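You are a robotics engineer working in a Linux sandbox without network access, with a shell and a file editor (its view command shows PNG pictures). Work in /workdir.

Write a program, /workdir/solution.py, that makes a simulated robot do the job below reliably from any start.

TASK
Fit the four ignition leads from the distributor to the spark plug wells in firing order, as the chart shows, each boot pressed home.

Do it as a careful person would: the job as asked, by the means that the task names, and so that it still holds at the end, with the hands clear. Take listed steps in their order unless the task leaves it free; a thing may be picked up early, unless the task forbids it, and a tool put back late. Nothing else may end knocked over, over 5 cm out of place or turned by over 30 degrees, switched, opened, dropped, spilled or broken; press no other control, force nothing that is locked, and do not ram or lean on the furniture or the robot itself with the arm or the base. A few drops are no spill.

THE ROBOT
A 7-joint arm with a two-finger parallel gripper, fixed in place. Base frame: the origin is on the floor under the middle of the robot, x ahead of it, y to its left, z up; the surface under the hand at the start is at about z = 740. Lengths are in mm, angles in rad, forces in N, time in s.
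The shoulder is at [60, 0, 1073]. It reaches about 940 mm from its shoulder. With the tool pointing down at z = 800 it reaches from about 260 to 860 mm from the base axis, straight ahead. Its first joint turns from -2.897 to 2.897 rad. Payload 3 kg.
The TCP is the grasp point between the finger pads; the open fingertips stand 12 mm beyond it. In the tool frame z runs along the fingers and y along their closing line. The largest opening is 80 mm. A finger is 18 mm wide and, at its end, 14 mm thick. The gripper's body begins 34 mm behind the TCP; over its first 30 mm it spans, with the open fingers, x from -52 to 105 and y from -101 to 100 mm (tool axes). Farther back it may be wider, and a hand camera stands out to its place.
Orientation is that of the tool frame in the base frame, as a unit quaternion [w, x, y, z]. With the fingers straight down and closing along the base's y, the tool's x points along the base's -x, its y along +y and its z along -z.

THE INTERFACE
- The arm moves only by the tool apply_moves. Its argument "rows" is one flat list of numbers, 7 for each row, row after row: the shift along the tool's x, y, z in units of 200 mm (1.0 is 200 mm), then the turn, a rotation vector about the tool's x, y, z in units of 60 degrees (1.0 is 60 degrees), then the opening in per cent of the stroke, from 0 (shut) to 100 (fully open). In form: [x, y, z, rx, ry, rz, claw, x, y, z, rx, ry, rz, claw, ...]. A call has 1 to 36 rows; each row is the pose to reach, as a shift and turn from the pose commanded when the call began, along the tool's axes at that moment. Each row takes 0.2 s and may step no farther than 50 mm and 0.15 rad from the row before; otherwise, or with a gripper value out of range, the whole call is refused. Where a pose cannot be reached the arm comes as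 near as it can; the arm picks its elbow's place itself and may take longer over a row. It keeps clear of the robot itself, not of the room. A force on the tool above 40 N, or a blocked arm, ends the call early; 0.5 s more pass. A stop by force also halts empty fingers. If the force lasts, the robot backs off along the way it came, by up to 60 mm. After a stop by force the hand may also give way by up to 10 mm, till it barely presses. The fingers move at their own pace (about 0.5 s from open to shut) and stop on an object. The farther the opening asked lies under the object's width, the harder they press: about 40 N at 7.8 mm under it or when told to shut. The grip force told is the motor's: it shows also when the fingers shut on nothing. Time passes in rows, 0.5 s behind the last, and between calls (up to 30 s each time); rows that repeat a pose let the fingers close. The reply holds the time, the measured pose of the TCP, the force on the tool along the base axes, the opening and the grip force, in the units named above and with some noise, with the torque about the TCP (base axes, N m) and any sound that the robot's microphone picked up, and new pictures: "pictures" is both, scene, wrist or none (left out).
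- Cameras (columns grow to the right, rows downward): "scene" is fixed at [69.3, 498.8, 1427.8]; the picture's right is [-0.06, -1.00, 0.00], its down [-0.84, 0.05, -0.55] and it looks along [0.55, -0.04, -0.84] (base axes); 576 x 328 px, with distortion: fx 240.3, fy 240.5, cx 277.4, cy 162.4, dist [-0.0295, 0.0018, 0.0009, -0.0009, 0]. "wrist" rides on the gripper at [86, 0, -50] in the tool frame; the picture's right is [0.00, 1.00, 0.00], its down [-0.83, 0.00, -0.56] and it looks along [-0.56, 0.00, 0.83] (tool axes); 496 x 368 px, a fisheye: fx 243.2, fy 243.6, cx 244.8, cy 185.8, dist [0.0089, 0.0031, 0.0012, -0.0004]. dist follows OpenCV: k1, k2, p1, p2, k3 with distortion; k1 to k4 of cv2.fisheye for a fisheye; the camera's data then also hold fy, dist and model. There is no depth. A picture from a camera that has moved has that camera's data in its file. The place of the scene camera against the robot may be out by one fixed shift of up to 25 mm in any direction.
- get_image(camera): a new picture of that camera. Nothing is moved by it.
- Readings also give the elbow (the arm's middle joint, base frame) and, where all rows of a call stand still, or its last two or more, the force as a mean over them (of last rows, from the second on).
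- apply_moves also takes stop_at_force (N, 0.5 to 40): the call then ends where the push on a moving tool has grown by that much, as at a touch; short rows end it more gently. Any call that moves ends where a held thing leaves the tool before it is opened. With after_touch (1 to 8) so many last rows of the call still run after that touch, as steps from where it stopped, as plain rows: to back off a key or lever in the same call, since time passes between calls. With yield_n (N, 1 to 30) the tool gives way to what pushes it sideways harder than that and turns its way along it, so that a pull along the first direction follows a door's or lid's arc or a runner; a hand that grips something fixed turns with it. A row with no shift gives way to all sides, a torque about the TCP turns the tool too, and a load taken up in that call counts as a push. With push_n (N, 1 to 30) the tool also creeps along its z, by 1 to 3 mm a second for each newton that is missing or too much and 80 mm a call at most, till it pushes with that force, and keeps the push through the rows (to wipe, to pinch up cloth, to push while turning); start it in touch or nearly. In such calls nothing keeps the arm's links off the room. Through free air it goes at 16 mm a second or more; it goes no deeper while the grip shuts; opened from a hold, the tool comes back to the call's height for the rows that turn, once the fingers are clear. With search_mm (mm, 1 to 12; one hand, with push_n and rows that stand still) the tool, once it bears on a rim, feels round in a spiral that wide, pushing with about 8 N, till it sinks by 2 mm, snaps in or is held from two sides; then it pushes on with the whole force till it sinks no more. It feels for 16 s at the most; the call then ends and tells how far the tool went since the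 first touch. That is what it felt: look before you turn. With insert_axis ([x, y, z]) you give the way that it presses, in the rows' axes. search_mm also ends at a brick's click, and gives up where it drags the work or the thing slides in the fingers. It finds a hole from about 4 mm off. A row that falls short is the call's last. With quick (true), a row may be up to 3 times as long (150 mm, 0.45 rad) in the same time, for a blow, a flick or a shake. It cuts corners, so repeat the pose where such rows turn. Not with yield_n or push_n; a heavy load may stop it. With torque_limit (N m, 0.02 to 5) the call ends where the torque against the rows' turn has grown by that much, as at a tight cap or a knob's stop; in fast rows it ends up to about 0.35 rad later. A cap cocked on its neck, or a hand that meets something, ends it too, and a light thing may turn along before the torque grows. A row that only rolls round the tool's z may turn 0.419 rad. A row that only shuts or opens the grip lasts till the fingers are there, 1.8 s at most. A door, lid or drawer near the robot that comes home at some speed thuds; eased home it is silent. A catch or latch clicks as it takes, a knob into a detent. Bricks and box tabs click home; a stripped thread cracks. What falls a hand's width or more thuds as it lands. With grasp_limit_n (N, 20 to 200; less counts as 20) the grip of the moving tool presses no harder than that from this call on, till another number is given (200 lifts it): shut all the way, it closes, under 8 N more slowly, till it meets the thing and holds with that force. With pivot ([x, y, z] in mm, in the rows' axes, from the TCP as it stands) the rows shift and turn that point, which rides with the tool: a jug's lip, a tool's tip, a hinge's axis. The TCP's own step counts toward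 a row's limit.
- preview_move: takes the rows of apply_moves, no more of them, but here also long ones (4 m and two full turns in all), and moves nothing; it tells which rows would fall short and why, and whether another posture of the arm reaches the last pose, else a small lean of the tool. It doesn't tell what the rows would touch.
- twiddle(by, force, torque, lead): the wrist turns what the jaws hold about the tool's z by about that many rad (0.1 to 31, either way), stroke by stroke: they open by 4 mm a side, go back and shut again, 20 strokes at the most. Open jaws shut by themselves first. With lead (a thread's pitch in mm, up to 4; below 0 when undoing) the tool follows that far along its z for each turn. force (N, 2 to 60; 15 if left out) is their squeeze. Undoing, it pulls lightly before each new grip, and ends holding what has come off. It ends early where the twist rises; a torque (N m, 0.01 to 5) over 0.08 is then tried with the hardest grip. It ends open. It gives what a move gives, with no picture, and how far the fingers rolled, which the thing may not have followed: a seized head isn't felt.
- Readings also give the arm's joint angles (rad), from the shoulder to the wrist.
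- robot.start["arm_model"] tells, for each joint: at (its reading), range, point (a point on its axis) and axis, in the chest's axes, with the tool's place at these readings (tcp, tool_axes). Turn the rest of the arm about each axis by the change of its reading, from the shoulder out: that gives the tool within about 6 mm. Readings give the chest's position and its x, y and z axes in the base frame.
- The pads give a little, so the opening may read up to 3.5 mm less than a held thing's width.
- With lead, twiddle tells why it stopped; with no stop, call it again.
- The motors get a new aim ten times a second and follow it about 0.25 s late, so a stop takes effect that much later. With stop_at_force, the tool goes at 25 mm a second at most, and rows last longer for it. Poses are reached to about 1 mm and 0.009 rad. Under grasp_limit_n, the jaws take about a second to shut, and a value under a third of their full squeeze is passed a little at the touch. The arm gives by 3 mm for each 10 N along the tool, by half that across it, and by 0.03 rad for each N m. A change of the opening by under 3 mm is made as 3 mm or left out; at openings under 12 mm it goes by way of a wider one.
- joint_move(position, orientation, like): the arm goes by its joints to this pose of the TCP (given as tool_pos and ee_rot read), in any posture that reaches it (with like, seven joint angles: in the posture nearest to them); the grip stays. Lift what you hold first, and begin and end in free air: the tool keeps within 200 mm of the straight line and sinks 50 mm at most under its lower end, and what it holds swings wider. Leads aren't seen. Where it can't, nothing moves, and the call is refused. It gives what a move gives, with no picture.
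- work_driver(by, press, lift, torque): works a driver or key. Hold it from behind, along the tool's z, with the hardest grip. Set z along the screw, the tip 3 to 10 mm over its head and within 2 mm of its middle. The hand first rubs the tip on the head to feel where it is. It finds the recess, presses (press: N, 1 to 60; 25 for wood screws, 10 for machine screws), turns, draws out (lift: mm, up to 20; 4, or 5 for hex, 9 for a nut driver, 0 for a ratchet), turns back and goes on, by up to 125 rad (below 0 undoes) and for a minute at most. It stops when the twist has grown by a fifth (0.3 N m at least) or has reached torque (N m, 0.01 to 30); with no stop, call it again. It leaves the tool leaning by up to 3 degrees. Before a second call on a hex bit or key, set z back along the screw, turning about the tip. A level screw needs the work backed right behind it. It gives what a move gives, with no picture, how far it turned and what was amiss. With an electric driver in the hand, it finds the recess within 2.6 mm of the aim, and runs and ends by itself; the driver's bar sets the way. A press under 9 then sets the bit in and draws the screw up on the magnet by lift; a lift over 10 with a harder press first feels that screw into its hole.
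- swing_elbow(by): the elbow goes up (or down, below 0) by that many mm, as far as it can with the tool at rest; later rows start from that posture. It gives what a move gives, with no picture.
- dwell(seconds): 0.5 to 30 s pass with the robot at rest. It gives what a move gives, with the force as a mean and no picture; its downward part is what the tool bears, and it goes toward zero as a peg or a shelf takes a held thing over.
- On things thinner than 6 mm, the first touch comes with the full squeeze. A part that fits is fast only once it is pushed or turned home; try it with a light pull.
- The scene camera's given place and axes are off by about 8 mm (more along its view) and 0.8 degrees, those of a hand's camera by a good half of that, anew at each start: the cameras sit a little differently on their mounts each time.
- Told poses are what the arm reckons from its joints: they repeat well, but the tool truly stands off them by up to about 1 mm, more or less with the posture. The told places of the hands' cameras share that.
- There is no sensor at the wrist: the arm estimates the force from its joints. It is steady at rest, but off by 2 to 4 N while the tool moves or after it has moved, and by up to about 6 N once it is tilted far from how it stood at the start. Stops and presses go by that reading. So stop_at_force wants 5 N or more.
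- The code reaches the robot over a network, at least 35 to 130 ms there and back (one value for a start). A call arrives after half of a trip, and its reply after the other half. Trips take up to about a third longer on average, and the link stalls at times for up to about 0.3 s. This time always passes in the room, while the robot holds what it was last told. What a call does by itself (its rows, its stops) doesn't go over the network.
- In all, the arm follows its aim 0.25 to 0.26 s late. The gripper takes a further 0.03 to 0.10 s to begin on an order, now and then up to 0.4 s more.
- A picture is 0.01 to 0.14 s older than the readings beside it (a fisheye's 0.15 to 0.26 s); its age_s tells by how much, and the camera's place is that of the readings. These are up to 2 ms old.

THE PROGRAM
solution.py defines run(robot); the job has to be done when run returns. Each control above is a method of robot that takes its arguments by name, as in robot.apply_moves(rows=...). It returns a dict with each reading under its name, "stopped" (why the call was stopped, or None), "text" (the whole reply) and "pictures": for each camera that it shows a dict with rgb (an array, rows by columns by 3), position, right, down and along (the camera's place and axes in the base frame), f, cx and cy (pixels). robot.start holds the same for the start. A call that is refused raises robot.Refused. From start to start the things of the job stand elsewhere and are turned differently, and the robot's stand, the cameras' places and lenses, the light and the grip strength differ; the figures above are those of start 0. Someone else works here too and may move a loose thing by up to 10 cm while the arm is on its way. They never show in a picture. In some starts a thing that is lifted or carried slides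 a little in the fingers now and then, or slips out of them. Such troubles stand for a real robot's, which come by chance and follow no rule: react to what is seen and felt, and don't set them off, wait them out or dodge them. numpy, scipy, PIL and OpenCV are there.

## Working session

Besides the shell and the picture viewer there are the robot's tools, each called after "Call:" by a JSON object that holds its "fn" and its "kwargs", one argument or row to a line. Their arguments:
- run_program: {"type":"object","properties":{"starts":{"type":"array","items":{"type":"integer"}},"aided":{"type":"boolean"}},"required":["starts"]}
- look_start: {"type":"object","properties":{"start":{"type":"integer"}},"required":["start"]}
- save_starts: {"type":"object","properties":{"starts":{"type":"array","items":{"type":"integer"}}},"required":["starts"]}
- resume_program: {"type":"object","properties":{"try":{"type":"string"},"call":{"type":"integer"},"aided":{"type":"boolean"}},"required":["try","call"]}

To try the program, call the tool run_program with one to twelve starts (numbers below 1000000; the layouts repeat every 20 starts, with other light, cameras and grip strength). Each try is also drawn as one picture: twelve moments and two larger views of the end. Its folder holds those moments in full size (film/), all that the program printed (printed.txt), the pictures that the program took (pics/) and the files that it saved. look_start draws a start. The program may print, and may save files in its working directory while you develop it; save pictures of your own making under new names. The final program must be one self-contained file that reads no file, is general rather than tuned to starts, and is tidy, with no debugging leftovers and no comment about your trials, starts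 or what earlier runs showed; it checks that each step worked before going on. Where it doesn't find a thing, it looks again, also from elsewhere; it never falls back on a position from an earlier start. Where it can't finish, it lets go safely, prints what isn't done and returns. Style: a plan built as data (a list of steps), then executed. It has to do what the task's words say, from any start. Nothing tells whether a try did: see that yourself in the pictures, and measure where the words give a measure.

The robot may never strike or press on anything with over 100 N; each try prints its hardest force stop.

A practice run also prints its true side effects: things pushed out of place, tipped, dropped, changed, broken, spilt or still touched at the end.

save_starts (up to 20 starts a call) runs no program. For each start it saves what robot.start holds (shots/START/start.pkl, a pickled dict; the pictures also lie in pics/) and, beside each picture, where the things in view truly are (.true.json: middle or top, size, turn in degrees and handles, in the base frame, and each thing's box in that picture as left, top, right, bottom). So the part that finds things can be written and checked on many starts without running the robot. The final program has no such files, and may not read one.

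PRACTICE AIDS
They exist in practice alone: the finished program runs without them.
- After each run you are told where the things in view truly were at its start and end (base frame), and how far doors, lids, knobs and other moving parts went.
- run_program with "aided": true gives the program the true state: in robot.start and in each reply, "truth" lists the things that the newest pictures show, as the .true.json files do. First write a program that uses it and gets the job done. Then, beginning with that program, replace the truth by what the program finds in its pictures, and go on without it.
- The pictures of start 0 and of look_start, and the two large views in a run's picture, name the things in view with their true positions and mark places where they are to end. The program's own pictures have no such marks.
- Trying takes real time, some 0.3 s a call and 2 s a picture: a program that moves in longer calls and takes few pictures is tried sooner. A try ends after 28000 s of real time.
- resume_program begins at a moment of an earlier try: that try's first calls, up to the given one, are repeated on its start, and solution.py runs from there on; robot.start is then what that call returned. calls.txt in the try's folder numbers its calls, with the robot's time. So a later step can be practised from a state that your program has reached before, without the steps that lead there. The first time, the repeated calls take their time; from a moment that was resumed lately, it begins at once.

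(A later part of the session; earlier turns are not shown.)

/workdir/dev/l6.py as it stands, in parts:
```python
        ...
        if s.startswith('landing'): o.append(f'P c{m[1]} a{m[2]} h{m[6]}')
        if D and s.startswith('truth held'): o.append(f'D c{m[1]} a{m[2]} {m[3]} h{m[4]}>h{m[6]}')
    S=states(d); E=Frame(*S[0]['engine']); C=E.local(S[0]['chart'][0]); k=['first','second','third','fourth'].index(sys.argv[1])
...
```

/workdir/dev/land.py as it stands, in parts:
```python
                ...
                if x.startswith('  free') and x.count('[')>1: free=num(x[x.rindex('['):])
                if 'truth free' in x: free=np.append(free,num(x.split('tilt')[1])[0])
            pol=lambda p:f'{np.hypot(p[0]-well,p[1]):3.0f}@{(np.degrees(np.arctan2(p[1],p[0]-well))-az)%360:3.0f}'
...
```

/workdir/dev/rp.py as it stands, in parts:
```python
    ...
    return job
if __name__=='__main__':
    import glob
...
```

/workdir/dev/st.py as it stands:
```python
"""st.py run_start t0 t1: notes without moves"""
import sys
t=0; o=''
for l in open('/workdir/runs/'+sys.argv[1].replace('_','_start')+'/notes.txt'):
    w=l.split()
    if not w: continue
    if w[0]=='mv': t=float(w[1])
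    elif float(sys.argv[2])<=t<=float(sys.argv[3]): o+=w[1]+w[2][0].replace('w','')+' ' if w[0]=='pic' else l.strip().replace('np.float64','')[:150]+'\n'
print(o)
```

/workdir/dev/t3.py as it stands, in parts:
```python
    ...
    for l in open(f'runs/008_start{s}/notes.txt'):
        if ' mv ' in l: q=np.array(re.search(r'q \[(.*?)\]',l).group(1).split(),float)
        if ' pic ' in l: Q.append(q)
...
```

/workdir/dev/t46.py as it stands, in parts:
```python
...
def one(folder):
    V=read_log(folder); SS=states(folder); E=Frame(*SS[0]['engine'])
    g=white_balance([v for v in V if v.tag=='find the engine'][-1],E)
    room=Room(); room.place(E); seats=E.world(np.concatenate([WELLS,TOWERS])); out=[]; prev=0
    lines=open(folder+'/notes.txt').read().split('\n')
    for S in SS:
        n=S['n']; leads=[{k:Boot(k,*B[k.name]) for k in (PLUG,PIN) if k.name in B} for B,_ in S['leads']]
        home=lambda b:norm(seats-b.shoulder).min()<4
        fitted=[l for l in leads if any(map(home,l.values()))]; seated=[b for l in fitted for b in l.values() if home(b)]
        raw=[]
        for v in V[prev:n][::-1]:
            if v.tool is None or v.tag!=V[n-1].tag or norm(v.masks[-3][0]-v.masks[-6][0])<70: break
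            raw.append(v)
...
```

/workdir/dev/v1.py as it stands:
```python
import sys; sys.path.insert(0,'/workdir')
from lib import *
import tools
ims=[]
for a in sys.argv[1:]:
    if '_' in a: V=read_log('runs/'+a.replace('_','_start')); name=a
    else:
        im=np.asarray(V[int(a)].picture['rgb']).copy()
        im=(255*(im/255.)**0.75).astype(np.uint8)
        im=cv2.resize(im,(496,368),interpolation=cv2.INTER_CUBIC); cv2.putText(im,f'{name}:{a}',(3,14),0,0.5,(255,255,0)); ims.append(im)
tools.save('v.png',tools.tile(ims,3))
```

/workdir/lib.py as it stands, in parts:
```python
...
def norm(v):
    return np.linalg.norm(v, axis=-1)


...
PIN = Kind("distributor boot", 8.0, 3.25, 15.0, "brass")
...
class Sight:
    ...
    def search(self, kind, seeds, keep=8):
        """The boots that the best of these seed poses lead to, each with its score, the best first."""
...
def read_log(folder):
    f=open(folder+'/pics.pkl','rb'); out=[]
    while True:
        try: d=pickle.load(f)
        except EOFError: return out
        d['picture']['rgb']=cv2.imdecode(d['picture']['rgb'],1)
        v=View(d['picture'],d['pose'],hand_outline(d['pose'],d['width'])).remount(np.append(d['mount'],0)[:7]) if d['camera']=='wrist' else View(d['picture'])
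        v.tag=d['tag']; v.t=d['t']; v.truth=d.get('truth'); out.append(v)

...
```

View /workdir/tmp/v.png

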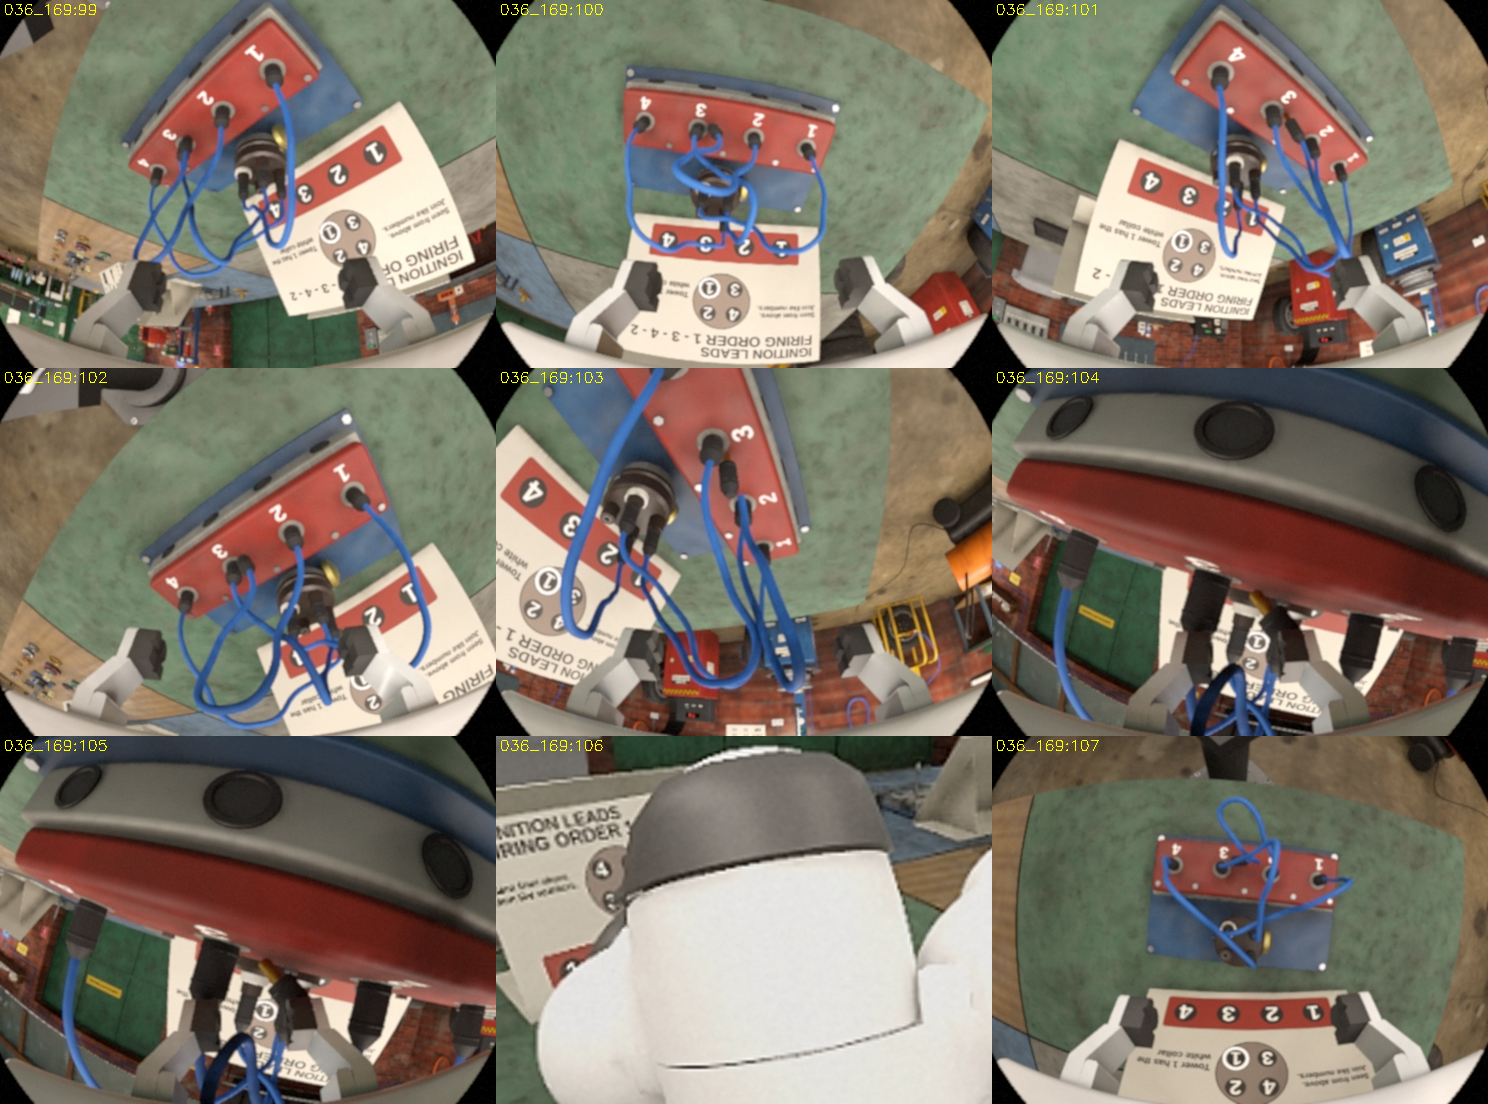

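```bash
cd /workdir && ls runs | sed 's/_start.*//' | uniq -c | tail -14 | tr '\n' ';'; echo; for r in 027 028 029 030 036; do st=$(ls runs | grep "^${r}_start" | sed 's/.*start//'); python dev/s.py $r $st | awk -v r=$r '/^==/{s=$2} /!/{n=gsub(/!/,"!"); line=$0; i=index(line,"!"); pre=substr(line,1,i+40); gsub(/ (refu|prev)/,"",pre); print r"_"s, "n="n, substr(pre,1,230)}'; done
```

```text
      1 023;     12 024;      1 025;      6 026;      2 027;     12 028;     12 029;     12 030;      1 031;      1 032;      1 033;      1 034;      1 035;     12 036;
028_107 n=1 1P@68 c39a90 c10a90 c11a45 c13a45 d5 p-0 | 1D@322 f c14a40 !fingers did not close on distributor boo
028_107 n=5 2P@538 c4a45 c6a45 d2 p-1 | 2D@649 f c24a50 !fingers did not close on distributor boo
028_109 n=2 1P@33 c39a90 c20a90 c54a110 ready0.31 !something is in fingers' way | 1P.1@217 
028_112 n=1 1P@35 c130a90 !fingers did not close on cable alone | 1
028_114 n=1 1P@32 c6a45 c22a46 d4 p-0 | 1D@153 f T159/R4 c4a50 !boot is not home yet | 1D.1@235 f c10a40
028_117 n=1 4P@846 studyerr10 c40a110 ready-0.02 !plug boot is no longer where it was | 4P
028_118 n=1 4P@791 c39a90 c8a90 c4a45 c18a45 d4 d3 p-0 | 4D@1009 f c16a50 c17a50 !arm fell short | 4D.1@108
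028_119 n=2 3P@522 c88a110 c16a110 c75a90 F40 !fingers did not close on distributor boo
029_120 n=1 1P@33 c40a90 c9a90 c4a40 c24a40 d5 p0 | 1D@276 f f(-111,-85,-70) c42a-40 !fingers did not close on distributor boo
029_120 n=1 2P@494 c5a40 c14a40 c21a40 !arm fell short c13a40 | 2P.1@651 c12a-70
029_121 n=9 4P@836 c88a-125 c23a-125 c92a90 c2a90 c92a90 c3a90 !no lead comes to lie well | 4P.1@1095 c4
029_124 n=5 4P@840 c40a110 c9a110 c4a45 c8a45 d8 p-0 | 4D@1112 f c44a50 !something is in fingers' way | 4D.1@1198
029_127 n=2 1P@32 c39a90 c9a90 c39a90 c6a90 c6a45 c5a45 d5 p-0 | 1D@380 f freeerr7 c25a40 helderr9 d1 !lead slipped out of fingers | 1D.1@463 f
029_127 n=1 2P@668 c5a40 c14a40 c21a40 !arm fell short c14a40 | 2P.1@811 c12a-70
029_127 n=4 3P@1039 c4a45 c6a45 d6 p4 p-2 | 3D@1165 f c39a40 !arm was stopped: stopped in row 11: forc
029_127 n=1 4P@1653 c39a90 c7a90 c4a40 c27a40 d4 p5 p-1 | 4D@1874 f T99/R28 c28a50 THUD !boot is not home yet | 4D.1@1990 f(-94,-
029_137 n=1 1P@35 c4a40 c3a40 d1 p-0 | 1D@155 f c4a50 !fingers did not close on distributor boo
029_137 n=1 3P@599 c54a90 !arm was stopped: stopped in row 6: held 
029_137 n=1 4P@1040 c91a45 !something is in fingers' way | 4P.1@1103
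029_139 n=1 2P@263 c15a-70 c15a-70 d1 p-1 | 2D@364 f c26a40 helderr4 d24 !boot found no way in | 2D.1@507 f c39a40
030_146 n=6 3P@495 c39a90 c8a90 c11a45 c6a46 d1 p6 p2 p1 | 3D@722 f(93,56,-40) f(92,55,-42) Tinf/R21 c21a50 SNAG THUD !boot is not home yet | 3D.1@851 f(112,58
030_146 n=3 4P@1687 c86a90 c4a90 THUD !lead is no longer where it was | 4P.1@17
030_147 n=3 4P@885 c39a90 c8a90 c12a-70 ready0.58 c29a-70 d2 p6 p5 p4 p1 p2 !boot is not home yet | 4P.1@1130 f(-7,-3
030_151 n=3 2P@257 c47a-140 c30a-140 c49a-90 c23a-90 c65a-125 c22a-125 !no lead comes to lie well | 2P.1@576 c45
030_151 n=7 3P@1151 !no loose lead is in sight | 3P.1@1190 !n
030_152 n=4 3P@522 c17a-70 c23a-70 d1 p-1 | 3D@628 f c43a40 !something is in fingers' way | 3D.1@697 
030_153 n=1 1P@32 c8a45 c9a45 d2 p-1 | 1D@165 f c3a50 !fingers did not close on distributor boo
030_153 n=4 2P@332 c5a40 c16a40 d8 p-0 | 2D@463 f c15a50 d6 p2 p1 p-4 !boot is not home yet | 2D.1@615 f(72,62,
030_153 n=12 3P@1192 c4a45 c6a45 d2 p0 | 3D@1300 f c40a40 !arm was stopped: stopped in row 16: forc
030_153 n=5 4P@2653 c39a90 c1a90 c39a90 c1a90 c12a-70 ready0.59 c11a-70 helderr3 d6 p-0 | 4D@2924 f freeerr28 T98/R17 c17a40 c17a50 !boot is not home yet | 4D.1@3053 f(-3,-6
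036_160 n=5 1P@62 c40a90 c9a90 c4a40 c24a40 d6 p7 p-2 | 1D@315 f f(-146,-76,-69) c41a-60 !fingers did not close on distributor boo
036_160 n=2 4P@1472 c12a-70 c39a-70 d2 p6 p3 p3 p-0 p2 !boot is not home yet | 4P.1@1602 f c52a-
036_166 n=1 2P@260 c49a90 c18a90 c4a45 c12a45 d1 p-1 | 2D@463 f c19a50 helderr11 d2 d7 d1 d2 d2 d1 d1 d8 !boot found no way in | 2D.1@712 f c35a50
036_169 n=16 4P@872 c39a90 c4a90 c12a-70 c21a-70 d4 p-1 | 4D@1087 f c19a40 !fingers did not close on distributor boo
036_171 n=10 3P@641 c46a-140 c29a-140 c22a-70 c24a-70 d4 p-0 | 3D@860 f T124/R16 c16a50 !boot is not home yet | 3D.1@949 f T120/R
036_171 n=4 4P@2352 c39a90 c7a90 c38a70 c3a70 c12a-70 c18a-70 d2 p8 p6 p5 p4 p2 SNAG SNAG !boot is not home yet | 4P.1@2671 f f c60
036_173 n=1 4P@736 c12a-70 c18a-70 d1 p-0 | 4D@828 f c21a40 !arm was stopped: stopped in row 3: held 
036_174 n=1 1P@32 c44a-70 ready0.57 c40a-70 d4 p-0 | 1D@157 f T252/R3 c3a50 !boot is not home yet | 1D.1@240 f c8a40 
036_179 n=1 3P@521 c89a-110 c16a-110 studyerr8 c81a70 !something is in fingers' way | 3P.1@692 
```

```bash
cd /workdir && cat > dev/gp.py <<'E'
"""gp.py: list first PIN grasps: picture number at the grasp, width after closing, held error"""
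import sys,re,glob,os
rows=[]
for d in sorted(glob.glob('/workdir/runs/0[23]*_start*')):
    r=os.path.basename(d).replace('_start','_')
    if int(r[:3])<26 or not os.path.exists(d+'/notes.txt'): continue
    L=open(d+'/notes.txt').read().split('\n')
    for i,l in enumerate(L):
        if l.startswith('STEP') and 'distributor boot 0' in l:
            j=i+1; pic=None; mv=None; w=None; held=None; tilt=None; free=None
            while j<len(L) and not L[j].startswith('STEP'):
                x=L[j].strip()
                if x.startswith('truth free'): tilt=x
                if x.startswith('free'): free=x
                if x.startswith('move') and w is None: mv=x
                if x.startswith('pic') and mv and w is None:
                    pic=int(x.split()[1]); m=re.search(r' w ([\d.]+)',L[j+1]); w=float(m.group(1)) if m else -1
                if x.startswith('truth held') and held is None: held=x
                j+=1
            rows.append((r,l.split()[3],pic,w,mv,tilt,held,free,os.path.exists(d+'/pics.pkl')))
if __name__=='__main__':
    import numpy as np
    n=0
    for r,o,pic,w,mv,tilt,held,free,has in rows:
        e=np.linalg.norm([float(v) for v in re.search(r'\[(.*?)\]',held).group(1).split()]) if held else -1
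        if w is None: continue
        if not 13<w<17.5 or e>5:
            n+=1; print(r,o,pic,w,'err%.0f'%e,re.sub(r'\[ ?[-\d. ]+\] ','',mv[5:],1)[:60],tilt.split('] ')[1] if tilt else '',has)
    print(n,len(rows))
E
python dev/gp.py
```

```text
026_82 first 27 5.0 err-1 cost 5.13 alpha 50 [-7, 15, 75] h-89 t[-17, -52] -> [16, -72 tilt 11.56 11 yaw 64.00 False
026_82 second 74 4.6 err-1 cost 7.42 alpha 50 [85, 20, 80] h151 t[-1, -34] -> [110, 80, tilt 9.77 8 yaw 68.00 False
026_82 third 186 5.0 err-1 cost 67.09 alpha -75 [-72, 58, 70] h125 t[-53, -9] -> [-107, tilt 22.72 23 yaw -51.00 False
026_82 fourth 236 4.8 err-1 cost 23.90 alpha 50 [-19, -16, 49] h-35 t[-47, -10] -> [-71, tilt 56.70 56 yaw -90.00 False
026_85 first 27 4.9 err-1 cost 14.98 alpha -75 [-6, 11, 75] h127 t[13, 87] -> [17, -74 tilt 10.05 9 yaw 113.00 False
026_85 second 60 4.9 err-1 cost 6.57 alpha 60 [84, 15, 77] h157 t[-1, -47] -> [107, 75, tilt 6.26 5 yaw 111.00 False
026_85 third 116 5.2 err-1 cost 6.69 alpha 50 [-76, -3, 77] h54 t[-14, -45] -> [-99, -7 tilt 2.47 4 yaw -49.00 False
026_85 fourth 173 5.3 err-1 cost 15.34 alpha 50 [8, 23, 99] h-146 t[24, -45] -> [-25, 79 tilt 3.44 3 yaw -35.00 False
026_88 first 27 5.0 err-1 cost 4.21 alpha 50 [-7, 14, 78] h-126 t[-14, -45] -> [16, 74 tilt 8.51 8 yaw 111.00 False
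026_88 second 81 4.9 err-1 cost 19.10 alpha 50 [85, 17, 79] h150 t[2, -34] -> [113, -75 tilt 9.06 9 yaw 116.00 False
026_88 third 200 0.0 err-1 cost 29.50 alpha 40 [-71, 69, 68] h-123 t[21, -56] -> [-101, tilt 23.55 23 yaw -18.00 False
026_88 fourth 263 -1 err-1 cost 47.90 alpha -60 [48, -109, -43] h80 t[24, -30] -> [-33, tilt 103.33 107 yaw 170.00 False
026_90 first 27 -1 err-1 cost 7.98 alpha 50 [-7, 11, 78] h-106 t[-17, -50] -> [15, -7 tilt 7.57 7 yaw 113.00 False
026_90 second 54 5.3 err-1 cost 6.17 alpha 60 [91, 18, 77] h148 t[15, -46] -> [108, 75, tilt 7.56 7 yaw 104.00 False
026_90 third 110 5.0 err-1 cost 8.44 alpha 50 [-78, -3, 77] h12 t[-5, -36] -> [-99, -75 tilt 8.52 8 yaw -51.00 False
026_90 fourth 233 4.8 err-1 cost 25.88 alpha 50 [-104, -21, 70] h-104 t[-28, -49] -> [-7 tilt 21.75 20 yaw 150.00 False
026_93 first 27 5.0 err-1 cost 3.88 alpha 50 [-2, 16, 80] h172 t[-1, -37] -> [20, 76,  tilt 8.41 8 yaw 67.00 False
026_93 second 74 5.0 err-1 cost 22.48 alpha -75 [71, 9, 76] h120 t[12, 76] -> [91, -74, tilt 8.15 8 yaw 69.00 False
026_93 third 102 0.0 err-1 cost 8.11 alpha 40 [-91, 32, 75] h-136 t[3, -62] -> [-102, 7 tilt 15.44 15 yaw -56.00 False
026_93 fourth 139 5.0 err-1 cost 9.98 alpha 50 [0, -17, 78] h-8 t[-3, -33] -> [-25, -81, tilt 10.43 10 yaw -105.00 False
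026_97 first 27 -1 err-1 cost 7.45 alpha 50 [-5, 19, 79] h-88 t[-11, -50] -> [13, -72 tilt 7.92 7 yaw 99.00 False
026_97 second 54 5.2 err-1 cost 5.49 alpha 50 [85, 23, 77] h163 t[-5, -43] -> [105, 76, tilt 1.74 1 yaw 103.00 False
026_97 third 107 5.0 err-1 cost 11.89 alpha 50 [-77, -2, 76] h9 t[-10, -33] -> [-100, - tilt 10.26 11 yaw -52.00 False
026_97 fourth 182 0.0 err-1 cost 40.83 alpha 50 [9, 18, 99] h150 t[0, -52] -> [-14, 81,  tilt 0.92 1 yaw -52.00 False
028_107 first 37 0.0 err-1 cost 13.97 alpha 40 [74, 30, 33] h147 t[-4, -58] -> [-19, 10 tilt 18.43 19 yaw 4.00 False
028_107 second 67 0.0 err-1 cost 23.64 alpha 50 [85, 25, 35] h143 t[3, -45] -> [-14, 142 tilt 5.98 6 yaw 120.00 False
028_109 first 48 5.3 err-1 cost 4.41 alpha 50 [51, 32, 59] h142 t[-1, -38] -> [94, 3, 7 tilt 51.07 51 yaw -78.00 True
028_114 first 27 5.0 err-1 cost 3.78 alpha 50 [63, 28, 58] h129 t[2, -53] -> [95, 2, 76 tilt 50.46 53 yaw -14.00 True
028_118 fourth 94 -1 err-1 cost 17.10 alpha 50 [1, 1, 34] h10 t[6, -50] -> [22, 139, 45 tilt 5.14 6 yaw -42.00 True
028_119 third 119 13.4 err8 cost 23.35 alpha 40 [-83, 17, 36] h37 t[0, -22] -> [26, 102, tilt 17.83 17 yaw 3.00 True
029_120 first 39 0.0 err-1 cost 42.18 alpha -40 [-114, -90, -36] h141 t[3, 46] -> [19,  tilt 6.71 7 yaw -129.00 True
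029_121 fourth 123 20.2 err-1 cost 69.88 alpha 50 [19, 9, 35] h63 t[-10, -36] -> [22, 139, tilt 16.39 15 yaw -26.00 False
029_124 fourth 104 -1 err-1 cost 44.33 alpha 50 [7, 10, 35] h3 t[7, -46] -> [22, 138, 45 tilt 7.86 8 yaw -30.00 False
029_127 first 47 13.3 err9 cost 24.68 alpha 40 [-43, 10, 26] h112 t[-34, -15] -> [27, 1 tilt 39.90 26 yaw -18.00 False
029_127 fourth 184 4.8 err-1 cost 28.39 alpha 50 [-3, 7, 75] h-0 t[-21, -48] -> [-88, -9, tilt 7.15 7 yaw -37.00 False
029_135 first 27 13.7 err14 cost 2.10 alpha 50 [-79, 19, 34] h-151 t[-2, -54] -> [19, 10 tilt 4.09 3 yaw -25.00 True
029_137 first 27 0.0 err-1 cost 4.19 alpha 50 [-73, 5, 35] h-168 t[-7, -56] -> [19, 100 tilt 8.83 8 yaw -43.00 True
030_144 second 46 14.4 err5 cost 81.74 alpha 40 [85, -10, 34] h150 t[0, -40] -> [-22, 99 tilt 0.31 0 yaw -62.00 True
030_146 third 77 4.0 err-1 cost 21.45 alpha 50 [95, 66, 37] h148 t[-6, -51] -> [85, 9,  tilt 4.82 2 yaw 29.00 False
030_146 fourth 243 4.5 err-1 cost 12.25 alpha 50 [-32, -69, 0] h56 t[31, -28] -> [12, -25 tilt 42.20 43 yaw 172.00 False
030_151 third 180 5.0 err-1 cost 17.54 alpha -75 [85, 9, 77] h168 t[-5, 71] -> [77, -10, tilt 7.06 8 yaw 95.00 False
030_152 third 65 -1 err-1 cost 42.58 alpha 40 [85, 18, 35] h-44 t[3, -30] -> [-27, 138 tilt 10.34 10 yaw 79.00 False
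030_153 first 27 0.0 err-1 cost 2.57 alpha 50 [-85, 22, 34] h-159 t[-3, -60] -> [19, 10 tilt 10.54 11 yaw -57.00 False
030_153 fourth 305 5.2 err-1 cost 17.01 alpha 50 [68, -17, 72] h34 t[-33, -77] -> [14, -4 tilt 46.47 59 yaw -108.00 False
036_160 first 39 0.0 err-1 cost 40.57 alpha -60 [-141, -82, -36] h151 t[14, 62] -> [22, tilt 11.66 12 yaw -133.00 True
036_161 second 46 14.1 err7 cost 73.66 alpha 30 [95, -11, 34] h134 t[-5, -31] -> [-24, 1 tilt 4.67 4 yaw -70.00 True
036_166 second 56 15.0 err11 cost 19.37 alpha 50 [90, 16, 34] h124 t[-8, -47] -> [-21, 10 tilt 7.54 6 yaw -73.00 True
036_167 fourth 114 15.0 err5 cost 13.53 alpha 50 [0, -12, 35] h21 t[-3, -48] -> [22, 139, tilt 3.34 3 yaw -29.00 True
036_169 fourth 104 4.9 err-1 cost 19.42 alpha 40 [14, -19, 34] h5 t[18, -42] -> [27, 141, tilt 17.09 22 yaw -155.00 True
036_171 third 85 5.1 err-1 cost 15.85 alpha 50 [89, 21, 78] h-35 t[7, -43] -> [73, -7,  tilt 13.91 15 yaw 77.00 True
036_171 fourth 294 -1 err-1 cost 80.72 alpha 60 [11, -14, 25] h-50 t[-52, -9] -> [-94, 1 tilt 87.60 87 yaw -63.00 True
036_173 first 27 14.8 err8 cost 1.83 alpha 50 [-88, 28, 34] h-152 t[-3, -57] -> [19, 10 tilt 7.51 7 yaw -49.00 True
036_174 first 27 5.4 err-1 cost 2.82 alpha 50 [-93, 13, 62] h105 t[0, -45] -> [-68, 1,  tilt 48.39 48 yaw -32.00 True
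036_179 fourth 133 14.9 err11 cost 32.77 alpha -75 [-77, -22, 34] h150 t[-13, 73] -> [22,  tilt 9.92 9 yaw 142.00 True
54 216/workdir/dev/gp.py:28: DeprecationWarning: 'count' is passed as positional argument
  n+=1; print(r,o,pic,w,'err%.0f'%e,re.sub(r'\[ ?[-\d. ]+\] ','',mv[5:],1)[:60],tilt.split('] ')[1] if tilt else '',has)
```

```bash
cd /workdir && python dev/v1.py 029_135 27 029_137 27 036_161 46 036_166 56 036_173 27 036_179 133 028_119 119 036_160 39 036_164 27
```

```text
(no output)
```

View /workdir/tmp/v.png

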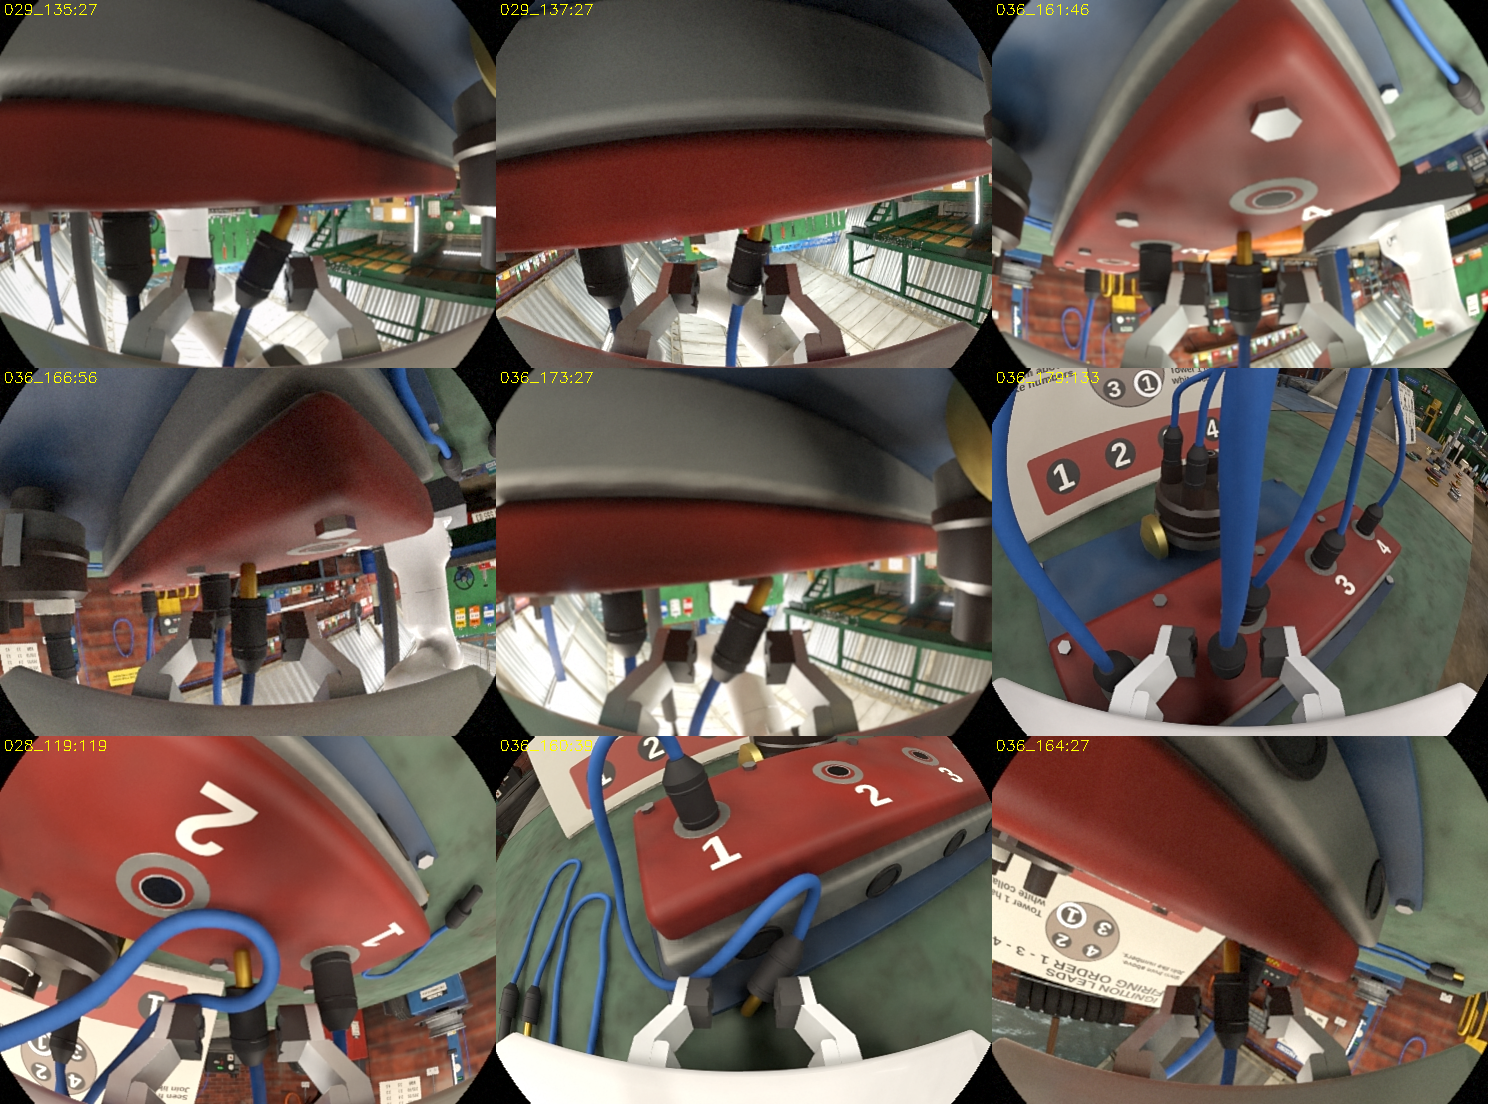

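```bash
cd /workdir && python dev/st.py 036_169 2200 3030 | cut -c1-190 | grep -v "^ *pic" | head -70; python dev/st.py 036_169 2200 3030 | grep "pic" | tr '\n' ' ' | sed 's/ pic//g' | cut -c1-900
```

```text
refused [-2.19  0.22  1.2   2.85 -1.39  0.2   1.31]
preview would fall short: row 13, 14, 15, 16 (row 13: the arm would meet the robot's body; short by 33.0 mm and 0.0 rad; another posture of the arm re
TROUBLE the arm found no way
193 194s STEP seat the fourth lead's distributor boot 8 2205.10
195 196 197 198 199 200 201 202 203 204 standout distributor boot 5.50 4.12
found plug boot [15.1 81.2 53. ] [ 0.6   0.04 -0.8 ] 0.55
free [(0.2)] [33. 80. 34.] False
205 206 found plug boot [  47.1 -112.7  -58.3] [-0.52 -0.78 -0.36] 0.90
found plug boot [108.5 -51.6 -45. ] [ 0.49  0.11 -0.86] 0.56
free [(0.63), (0.21)] [  29. -133.  -66.] True
207 208 found plug boot [  47.1 -112.8  -57.9] [-0.52 -0.77 -0.36] 0.92
free [(0.66)] [  29. -133.  -66.] True
truth free est-true [-1.16  0.16 -0.91] tilt 73.33 74 yaw 1.00
found distributor boot [ 86.2 -28.2   8.4] [ 0.5  -0.87 -0.02] 0.72
found distributor boot [ 64.1 -49.2 -11.4] [-0.24  0.66  0.71] 0.64
free [(0.36), (0.08)] [ 94. -42.   8.] True
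truth free est-true [-0.64 -0.51 -0.27] tilt 90.37 90 yaw -105.00
options 3 232.03 79 11.76
NB costs 275.62 inf
move cost 73.39 alpha -75 [-17.8   0.    6.8] [-41, -2, 19] h165 t[0, 75] -> [-41, -2, 305] h165 t[0, 0] q [ 0.3  -0.47 -0.73  2.31 -0.32  1.21 -2.35]
209 move cost 12.86 alpha -75 [-18.    0.    6.9] [-194, -186, 490] h-137 t[0, 0] -> [-288, -86, -58] h-137 t[0, -15] q [-0.03 -0.51  0.    1.99 -0.    1.
TROUBLE the boot is not home yet
210 211s STEP seat the fourth lead's distributor boot 9 2397.50
212 213 214 215 216 217 218 219 standout plug boot -0.75 2.98
standout distributor boot -1.75 2.49
standout distributor boot 6.25 1.40
standout plug boot -0.75 2.92
standout distributor boot -1.25 2.75
free []
220 221 found plug boot [  46.4 -112.1  -58.3] [-0.55 -0.75 -0.37] 1.00
found plug boot [ 44.6 -55.2 -39.9] [-0.93  0.28 -0.24] 0.65
found plug boot [-278.  -104.1  -57.5] [ 0.85 -0.52  0.  ] 0.61
found plug boot [113.9 -53.1 -49.3] [ 0.71  0.18 -0.68] 0.58
free [(0.71), (0.42), (-0.34), (0.3)] [  29. -133.  -65.] True
truth free est-true [-1.01 -0.39 -0.51] tilt 73.15 74 yaw 1.00
222 223 224 225 226 found plug boot [-278.6 -105.   -64.2] [ 0.84 -0.5  -0.2 ] 0.91
found distributor boot [-228.9  -85.3  -60. ] [ 0.59 -0.8   0.07] 0.86
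pairs [(71, (0.29))]
loose ['pd-1']
choices [(76, -66)]
227 228 truth study est-true [-0.4 -0.6  0.4] tilt 90.00 90 yaw -71.00
move cost 82.05 alpha -125 [-19.8   0.   -4.9] [-295, -95, -53] h-116 t[0, 35] -> [-295, -95, 305] h-116 t[0, 0] q [-1.47  1.06  1.1   2.4  -2.2   0.4
229 ready 0.83
230 231s hang ahead/left/up [   6.6  107.2 -183.8] tilt 60
move cost 9.15 alpha -125 [-19.1   0.   -4.4] [-209, -200, 490] h-158 t[0, 0] -> [-332, -83, -52] h-158 t[0, 35] q [-1.96  0.79  2.46  1.95 -0.48  1.8
232 233 234 235 236 found plug boot [-320.4  -98.6  -64.5] [ 0.65 -0.74 -0.15] 0.93
found distributor boot [-259.9  -89.9  -66.1] [ 0.27 -0.95 -0.15] 0.91
pairs [(77, (0.35))]
loose ['pd-1']
choices [(64, -64)]
237 238 truth study est-true [-0.15 -0.71  0.4 ] tilt 90.00 90 yaw -88.00
move cost 66.42 alpha -90 [-19.    0.    7.3] [-265, -71, -55] h-162 t[0, 0] -> [-265, -71, 305] h-162 t[0, 0] q [-0.69  0.45  0.56  2.32 -0.51  0.49 
239 ready 0.61
240 241s hang ahead/left/up [ 8.77 -0.48 -7.  ] tilt 92
move cost 2.72 alpha -90 [-18.4   0.    7.3] [-185, -177, 490] h-139 t[0, 0] -> [-287, -61, -54] h-139 t[0, 0] q [-0.06 -0.51  0.    1.99 -0.    1.66 
242 243 244 245 246 found distributor boot [-279.8  -75.3  -65.4] [ 0.54 -0.82 -0.18] 0.90
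found plug boot [-336.9  -42.3  -64.6] [ 0.99 -0.09 -0.14] 0.85
pairs [(72, (0.48))]
loose ['pd-1']
choices [(54, -64)]
247 248 truth study est-true [-0.24 -0.74 -0.6 ] tilt 90.00 90 yaw -50.00
move cost 53.65 alpha -90 [-19.    0.    7.3] [-290, -59, -55] h-147 t[0, 0] -> [-290, -59, 305] h-147 t[0, 0] q [-0.06  0.42  0.    2.26  0.    0.47 
249 ready 0.62
250 251s hang ahead/left/up [ 9.33 -0.3  -7.5 ] tilt 93
move cost 8.61 alpha -90 [-19.    0.    7.8] [-191, -183, 490] h-162 t[0, 0] -> [-306, -57, -53] h-162 t[0, 0] q [-0.04 -0.51  0.    1.99 -0.    1.66 
TROUBLE no lead comes to lie well
252 253s STEP seat the fourth lead's distributor boot 10 2750.90
254 255 256 257 258 found distributor boot [-305.3  -71.1  -65.6] [ 0.17 -0.97 -0.19] 0.91
found plug boot [-347.3  -22.2  -65. ] [ 0.83 -0.54 -0.12] 0.86
pairs [(72, (0.34))]
```

```bash
cd /workdir && sed -n 120,265p src/g_plan.py
```

```text
        return self.way_in + self.path


def cheapest_first(choices):
    return sorted(choices, key=lambda choice: choice.cost)


def least_cost(moves):
    return min((move.cost for move in moves), default=np.inf)


class Planner:
    def __init__(self, arm, room):
        self.arm, self.room, self.kinematics = arm, room, arm.kinematics

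    def within_reach(self, options):
        """The cheapest options that the arm reaches, dearer where it has to strain."""
        options = cheapest_first(options)[:500]
        if not options:
            return []
        _, ease = self.kinematics.postures(*stacked([[option.pose] for option in options]), STANCES[:5])
        return [replace(option, cost=option.cost + 30 * shortfall(room, 0.2))
                for option, room in zip(options, ease) if room > 0.08]

    def grasps(self, lead, boot, holds):
        """The ways to take a boot in these holds, which are given with a price each."""
        room = self.room
        fingers, body = hand_balls(2 * boot.kind.radius + LEAST_PLAY)
        hand, shutting = np.concatenate([fingers, body]), np.concatenate([fingers, hand_balls(0)[0]])
        cable = lead.cable_balls()
        boots, others, own = room.boot_distance(but=boot), room.cable_distance(but=lead), ball_distance([cable])
        stray = ball_distance([cable[norm(np.cross(cable[:, :3] - boot.shoulder, boot.axis)) > 9]])
        options = []
        for held, price in holds.items():
            places, axes = poses_round(held, boot, 7.5)
            way = APPROACH * axes @ way_out(held)
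            body_gap = swept(room.solid_distance, places, axes, body, way).min(0)
            finger_gap = swept(room.solid_distance, places, axes, fingers, way).min(0)
            free = (body_gap > 3) & (finger_gap > 0.8)
            places, axes, way = places[free], axes[free], way[free]
            spare = np.clip(swept(boots, places, axes, fingers, way).min(0) - 2, 0, 3)
            pinch = sum(shortfall(clearance(part, places, axes, shutting), 2) for part in (boots, others, stray))
            cost = (price + norm(held.at(-GRIP_BACK)) / 2 + 6 * pinch + room.misgivings(places, axes)
                    + shortfall(body_gap[free], 8) + 5 * shortfall(finger_gap[free], 2.5)
                    + 8 * shortfall(swept(boots, places, axes, hand, way).min(0), 3) + shortfall(spare, 3)
                    + 1.5 * shortfall(swept(own, places, axes, hand, way), 3).sum(0)
                    + 0.35 * shortfall(swept(others, places + way / 3, axes, body, 120 * UP), 5).sum(0))
            options += [Option(held, pose, total, 2 * (boot.kind.radius + more) + LEAST_PLAY)
                        for *pose, total, more in zip(places, axes, cost, spare)]
        return self.within_reach(options)

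    def seatings(self, seat, holds, lead=None, boot=None):
        """The ways to hold a boot, in these holds, as it goes down into its seat."""
        room = self.room
        hand = np.concatenate(hand_balls(2 * seat.kind.radius + 6))
        boots, cables = room.boot_distance(but=boot), room.cable_distance(but=lead)
        options = []
        for held in holds:
            places, axes = poses_round(held, seat, 7.5)
            way = 40 * axes @ way_out(held)
            gap = room.body_gap(places, axes)
            cost = (shortfall(gap, 15) + shortfall(room.body_gap(places + way, axes), 5) / 4
                    + 8 * shortfall(clearance(boots, places, axes, hand), 4) + room.misgivings(places, axes)
                    + 0.25 * shortfall(swept(cables, places, axes, hand, 110 * UP), 8).sum(0))
            options += [Option(held, pose, price) for *pose, price, free in zip(places, axes, cost, gap > 4) if free]
        return self.within_reach(options)

    def through(self, *poses):
        """A path through these poses with knots close together."""
        path = [poses[0]]
        for start, goal in zip(poses, poses[1:]):
            length = norm(goal[0] - start[0]) / 35 + norm(rotvec_of(start[1].T @ goal[1])) / 0.25
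            path += self.kinematics.arc(start, goal, np.linspace(0, 1, int(length) + 2)[1:])
        return path

    def workable(self, moves):
        """Those moves that the arm can go through, each with its posture, the best first."""
        if not moves:
            return []
        longest = max(len(move.poses) for move in moves)
        places, axes = stacked([move.poses + move.path[-1:] * (longest - len(move.poses)) for move in moves])
        for move, *path, posture, ease in zip(moves, places, axes, *self.kinematics.postures(places, axes)):
            move.joints = posture
            move.cost += 80 * shortfall(ease, 0.2) if ease > 0.08 and self.room.body_gap(*path).min() > 3 else np.inf
        return cheapest_first(move for move in moves if np.isfinite(move.cost))

    def aloft(self, pose):
        """A pose high over this one, with the fingers down, and drawn toward the engine if it is far out."""
        place, axes = pose
        way = np.linspace(place, self.room.engine.world([0, -90, 0]), 30)
        near = np.append(norm((way - self.kinematics.shoulder)[:-1, :2]) < 660, True)
        return at_height(way[near.argmax()], self.room.table + HIGH), turn(swing(axes[:, 2], -UP)) @ axes

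    def in_lane(self, pose):
        """A pose on the bearing of this one, high in front of the engine: there a hanging lead catches on nothing."""
        shoulder = self.kinematics.shoulder
        reach = np.clip(norm((self.room.sockets - shoulder)[:, :2]).min() - 100, 380, 560)
        place = shoulder + reach * level(azimuth_of(pose[0] - shoulder))
        return at_height(place, self.room.table + LANE), self.aloft(pose)[1]

    def way_down(self, grasp, drop):
        """The open hand's way to a boot. Among the cables it comes from above, lest the fingers thread a loop."""
        if grasp.pose[0][2] < self.room.table + 30:
            return [grasp.drawn_back(APPROACH)]
        place, axes = grasp.drawn_back(SHORT_APPROACH)
        return self.through(self.aloft((place, axes)), (place + drop * UP, axes), (place, axes))

    def pickups(self, lead, boot, holds):
        """Moves that lift a lead by a boot."""
        grasps = cheapest_first(self.grasps(lead, boot, holds))[:16]
        return self.workable([Move(grasp.held, self.through(grasp.pose, grasp.hover, self.aloft(grasp.pose)),
                                   grasp.cost, self.way_down(grasp, 30), grasp.opening) for grasp in grasps])

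    def layings(self, held, start, sweep):
        """Moves that lay a lifted lead on a free part of the table, where it is easy to take.

        The hand comes down from so far along its y as sweep says, which spreads a loop that hangs straight down.
        """
        room, shoulder, moves = self.room, self.kinematics.shoulder, []
        cases = lattice(span(-600, 600, 25), span(-250, 200, 25), span(-50, 50, 25) * DEG)
        spots = room.engine.world(cases * [1, 1, 0]) + (held.kind.radius + 1 - COVER_HEIGHT) * UP
        frames = np.column_stack([spots, azimuth_of(spots - shoulder) + cases[:, 2]])
        lead_area = placed(frames, lattice((-45, 0, 45), span(-30, 190, 44), [0]))
        hand_area = placed(frames, lattice((-105, 0, 105), span(-20, 140, 40), [45]))
        others = np.minimum(room.boot_distance()(lead_area), room.cable_distance()(lead_area))
        cost = (np.abs(norm((spots - shoulder)[:, :2]) - 500) / 8 + norm((spots - start)[:, :2]) / 20
                + shortfall(room.table_margin(lead_area).min(1), 45) + shortfall(others, 25).sum(1) / 8
                + shortfall(room.solid_distance(hand_area).min(1), 20) + 8 * np.abs(cases[:, 2])
                + shortfall(room.engine_distance(lead_area).min(1), 20) / 2)
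        for index in np.argsort(cost)[:30]:
            places, axes = poses_round(held, Boot(held.kind, spots[index], -level(frames[index, 3])), 90)
            upper = (axes @ hand_side(held.axis))[:, 2].argmax()
            end = Option(held, (places[upper], axes[upper]), cost[index])
            beside = end.pose[0] + 70 * UP + sweep * end.pose[1][:, 1], end.pose[1]
            path = self.through(self.in_lane(beside), self.aloft(beside), beside, end.hover)
            moves.append(Move(held, path + [end.pose], end.cost))
        return self.workable(moves)

    def standing_places(self, seat, lead):
        """Places on the cover where a lead's free boot can stand beside this seat, and the cost of each."""
        room = self.room
        local = lattice(span(-140, 140, 4), span(-28, 28, 4), [0])
        spots = room.engine.world(local)
        apart = norm((spots - seat.shoulder)[:, :2])
        column = spots[:, None] + span(30, 180, 30)[:, None] * UP
        others = ball_distance([boot.balls() for key, boot in room.seats.items() if room.is_home(*key)])
```

```bash
cd /workdir && python dev/v1.py 036_169 227 228 237 238 247 248 231 241 251
```

```text
(no output)
```

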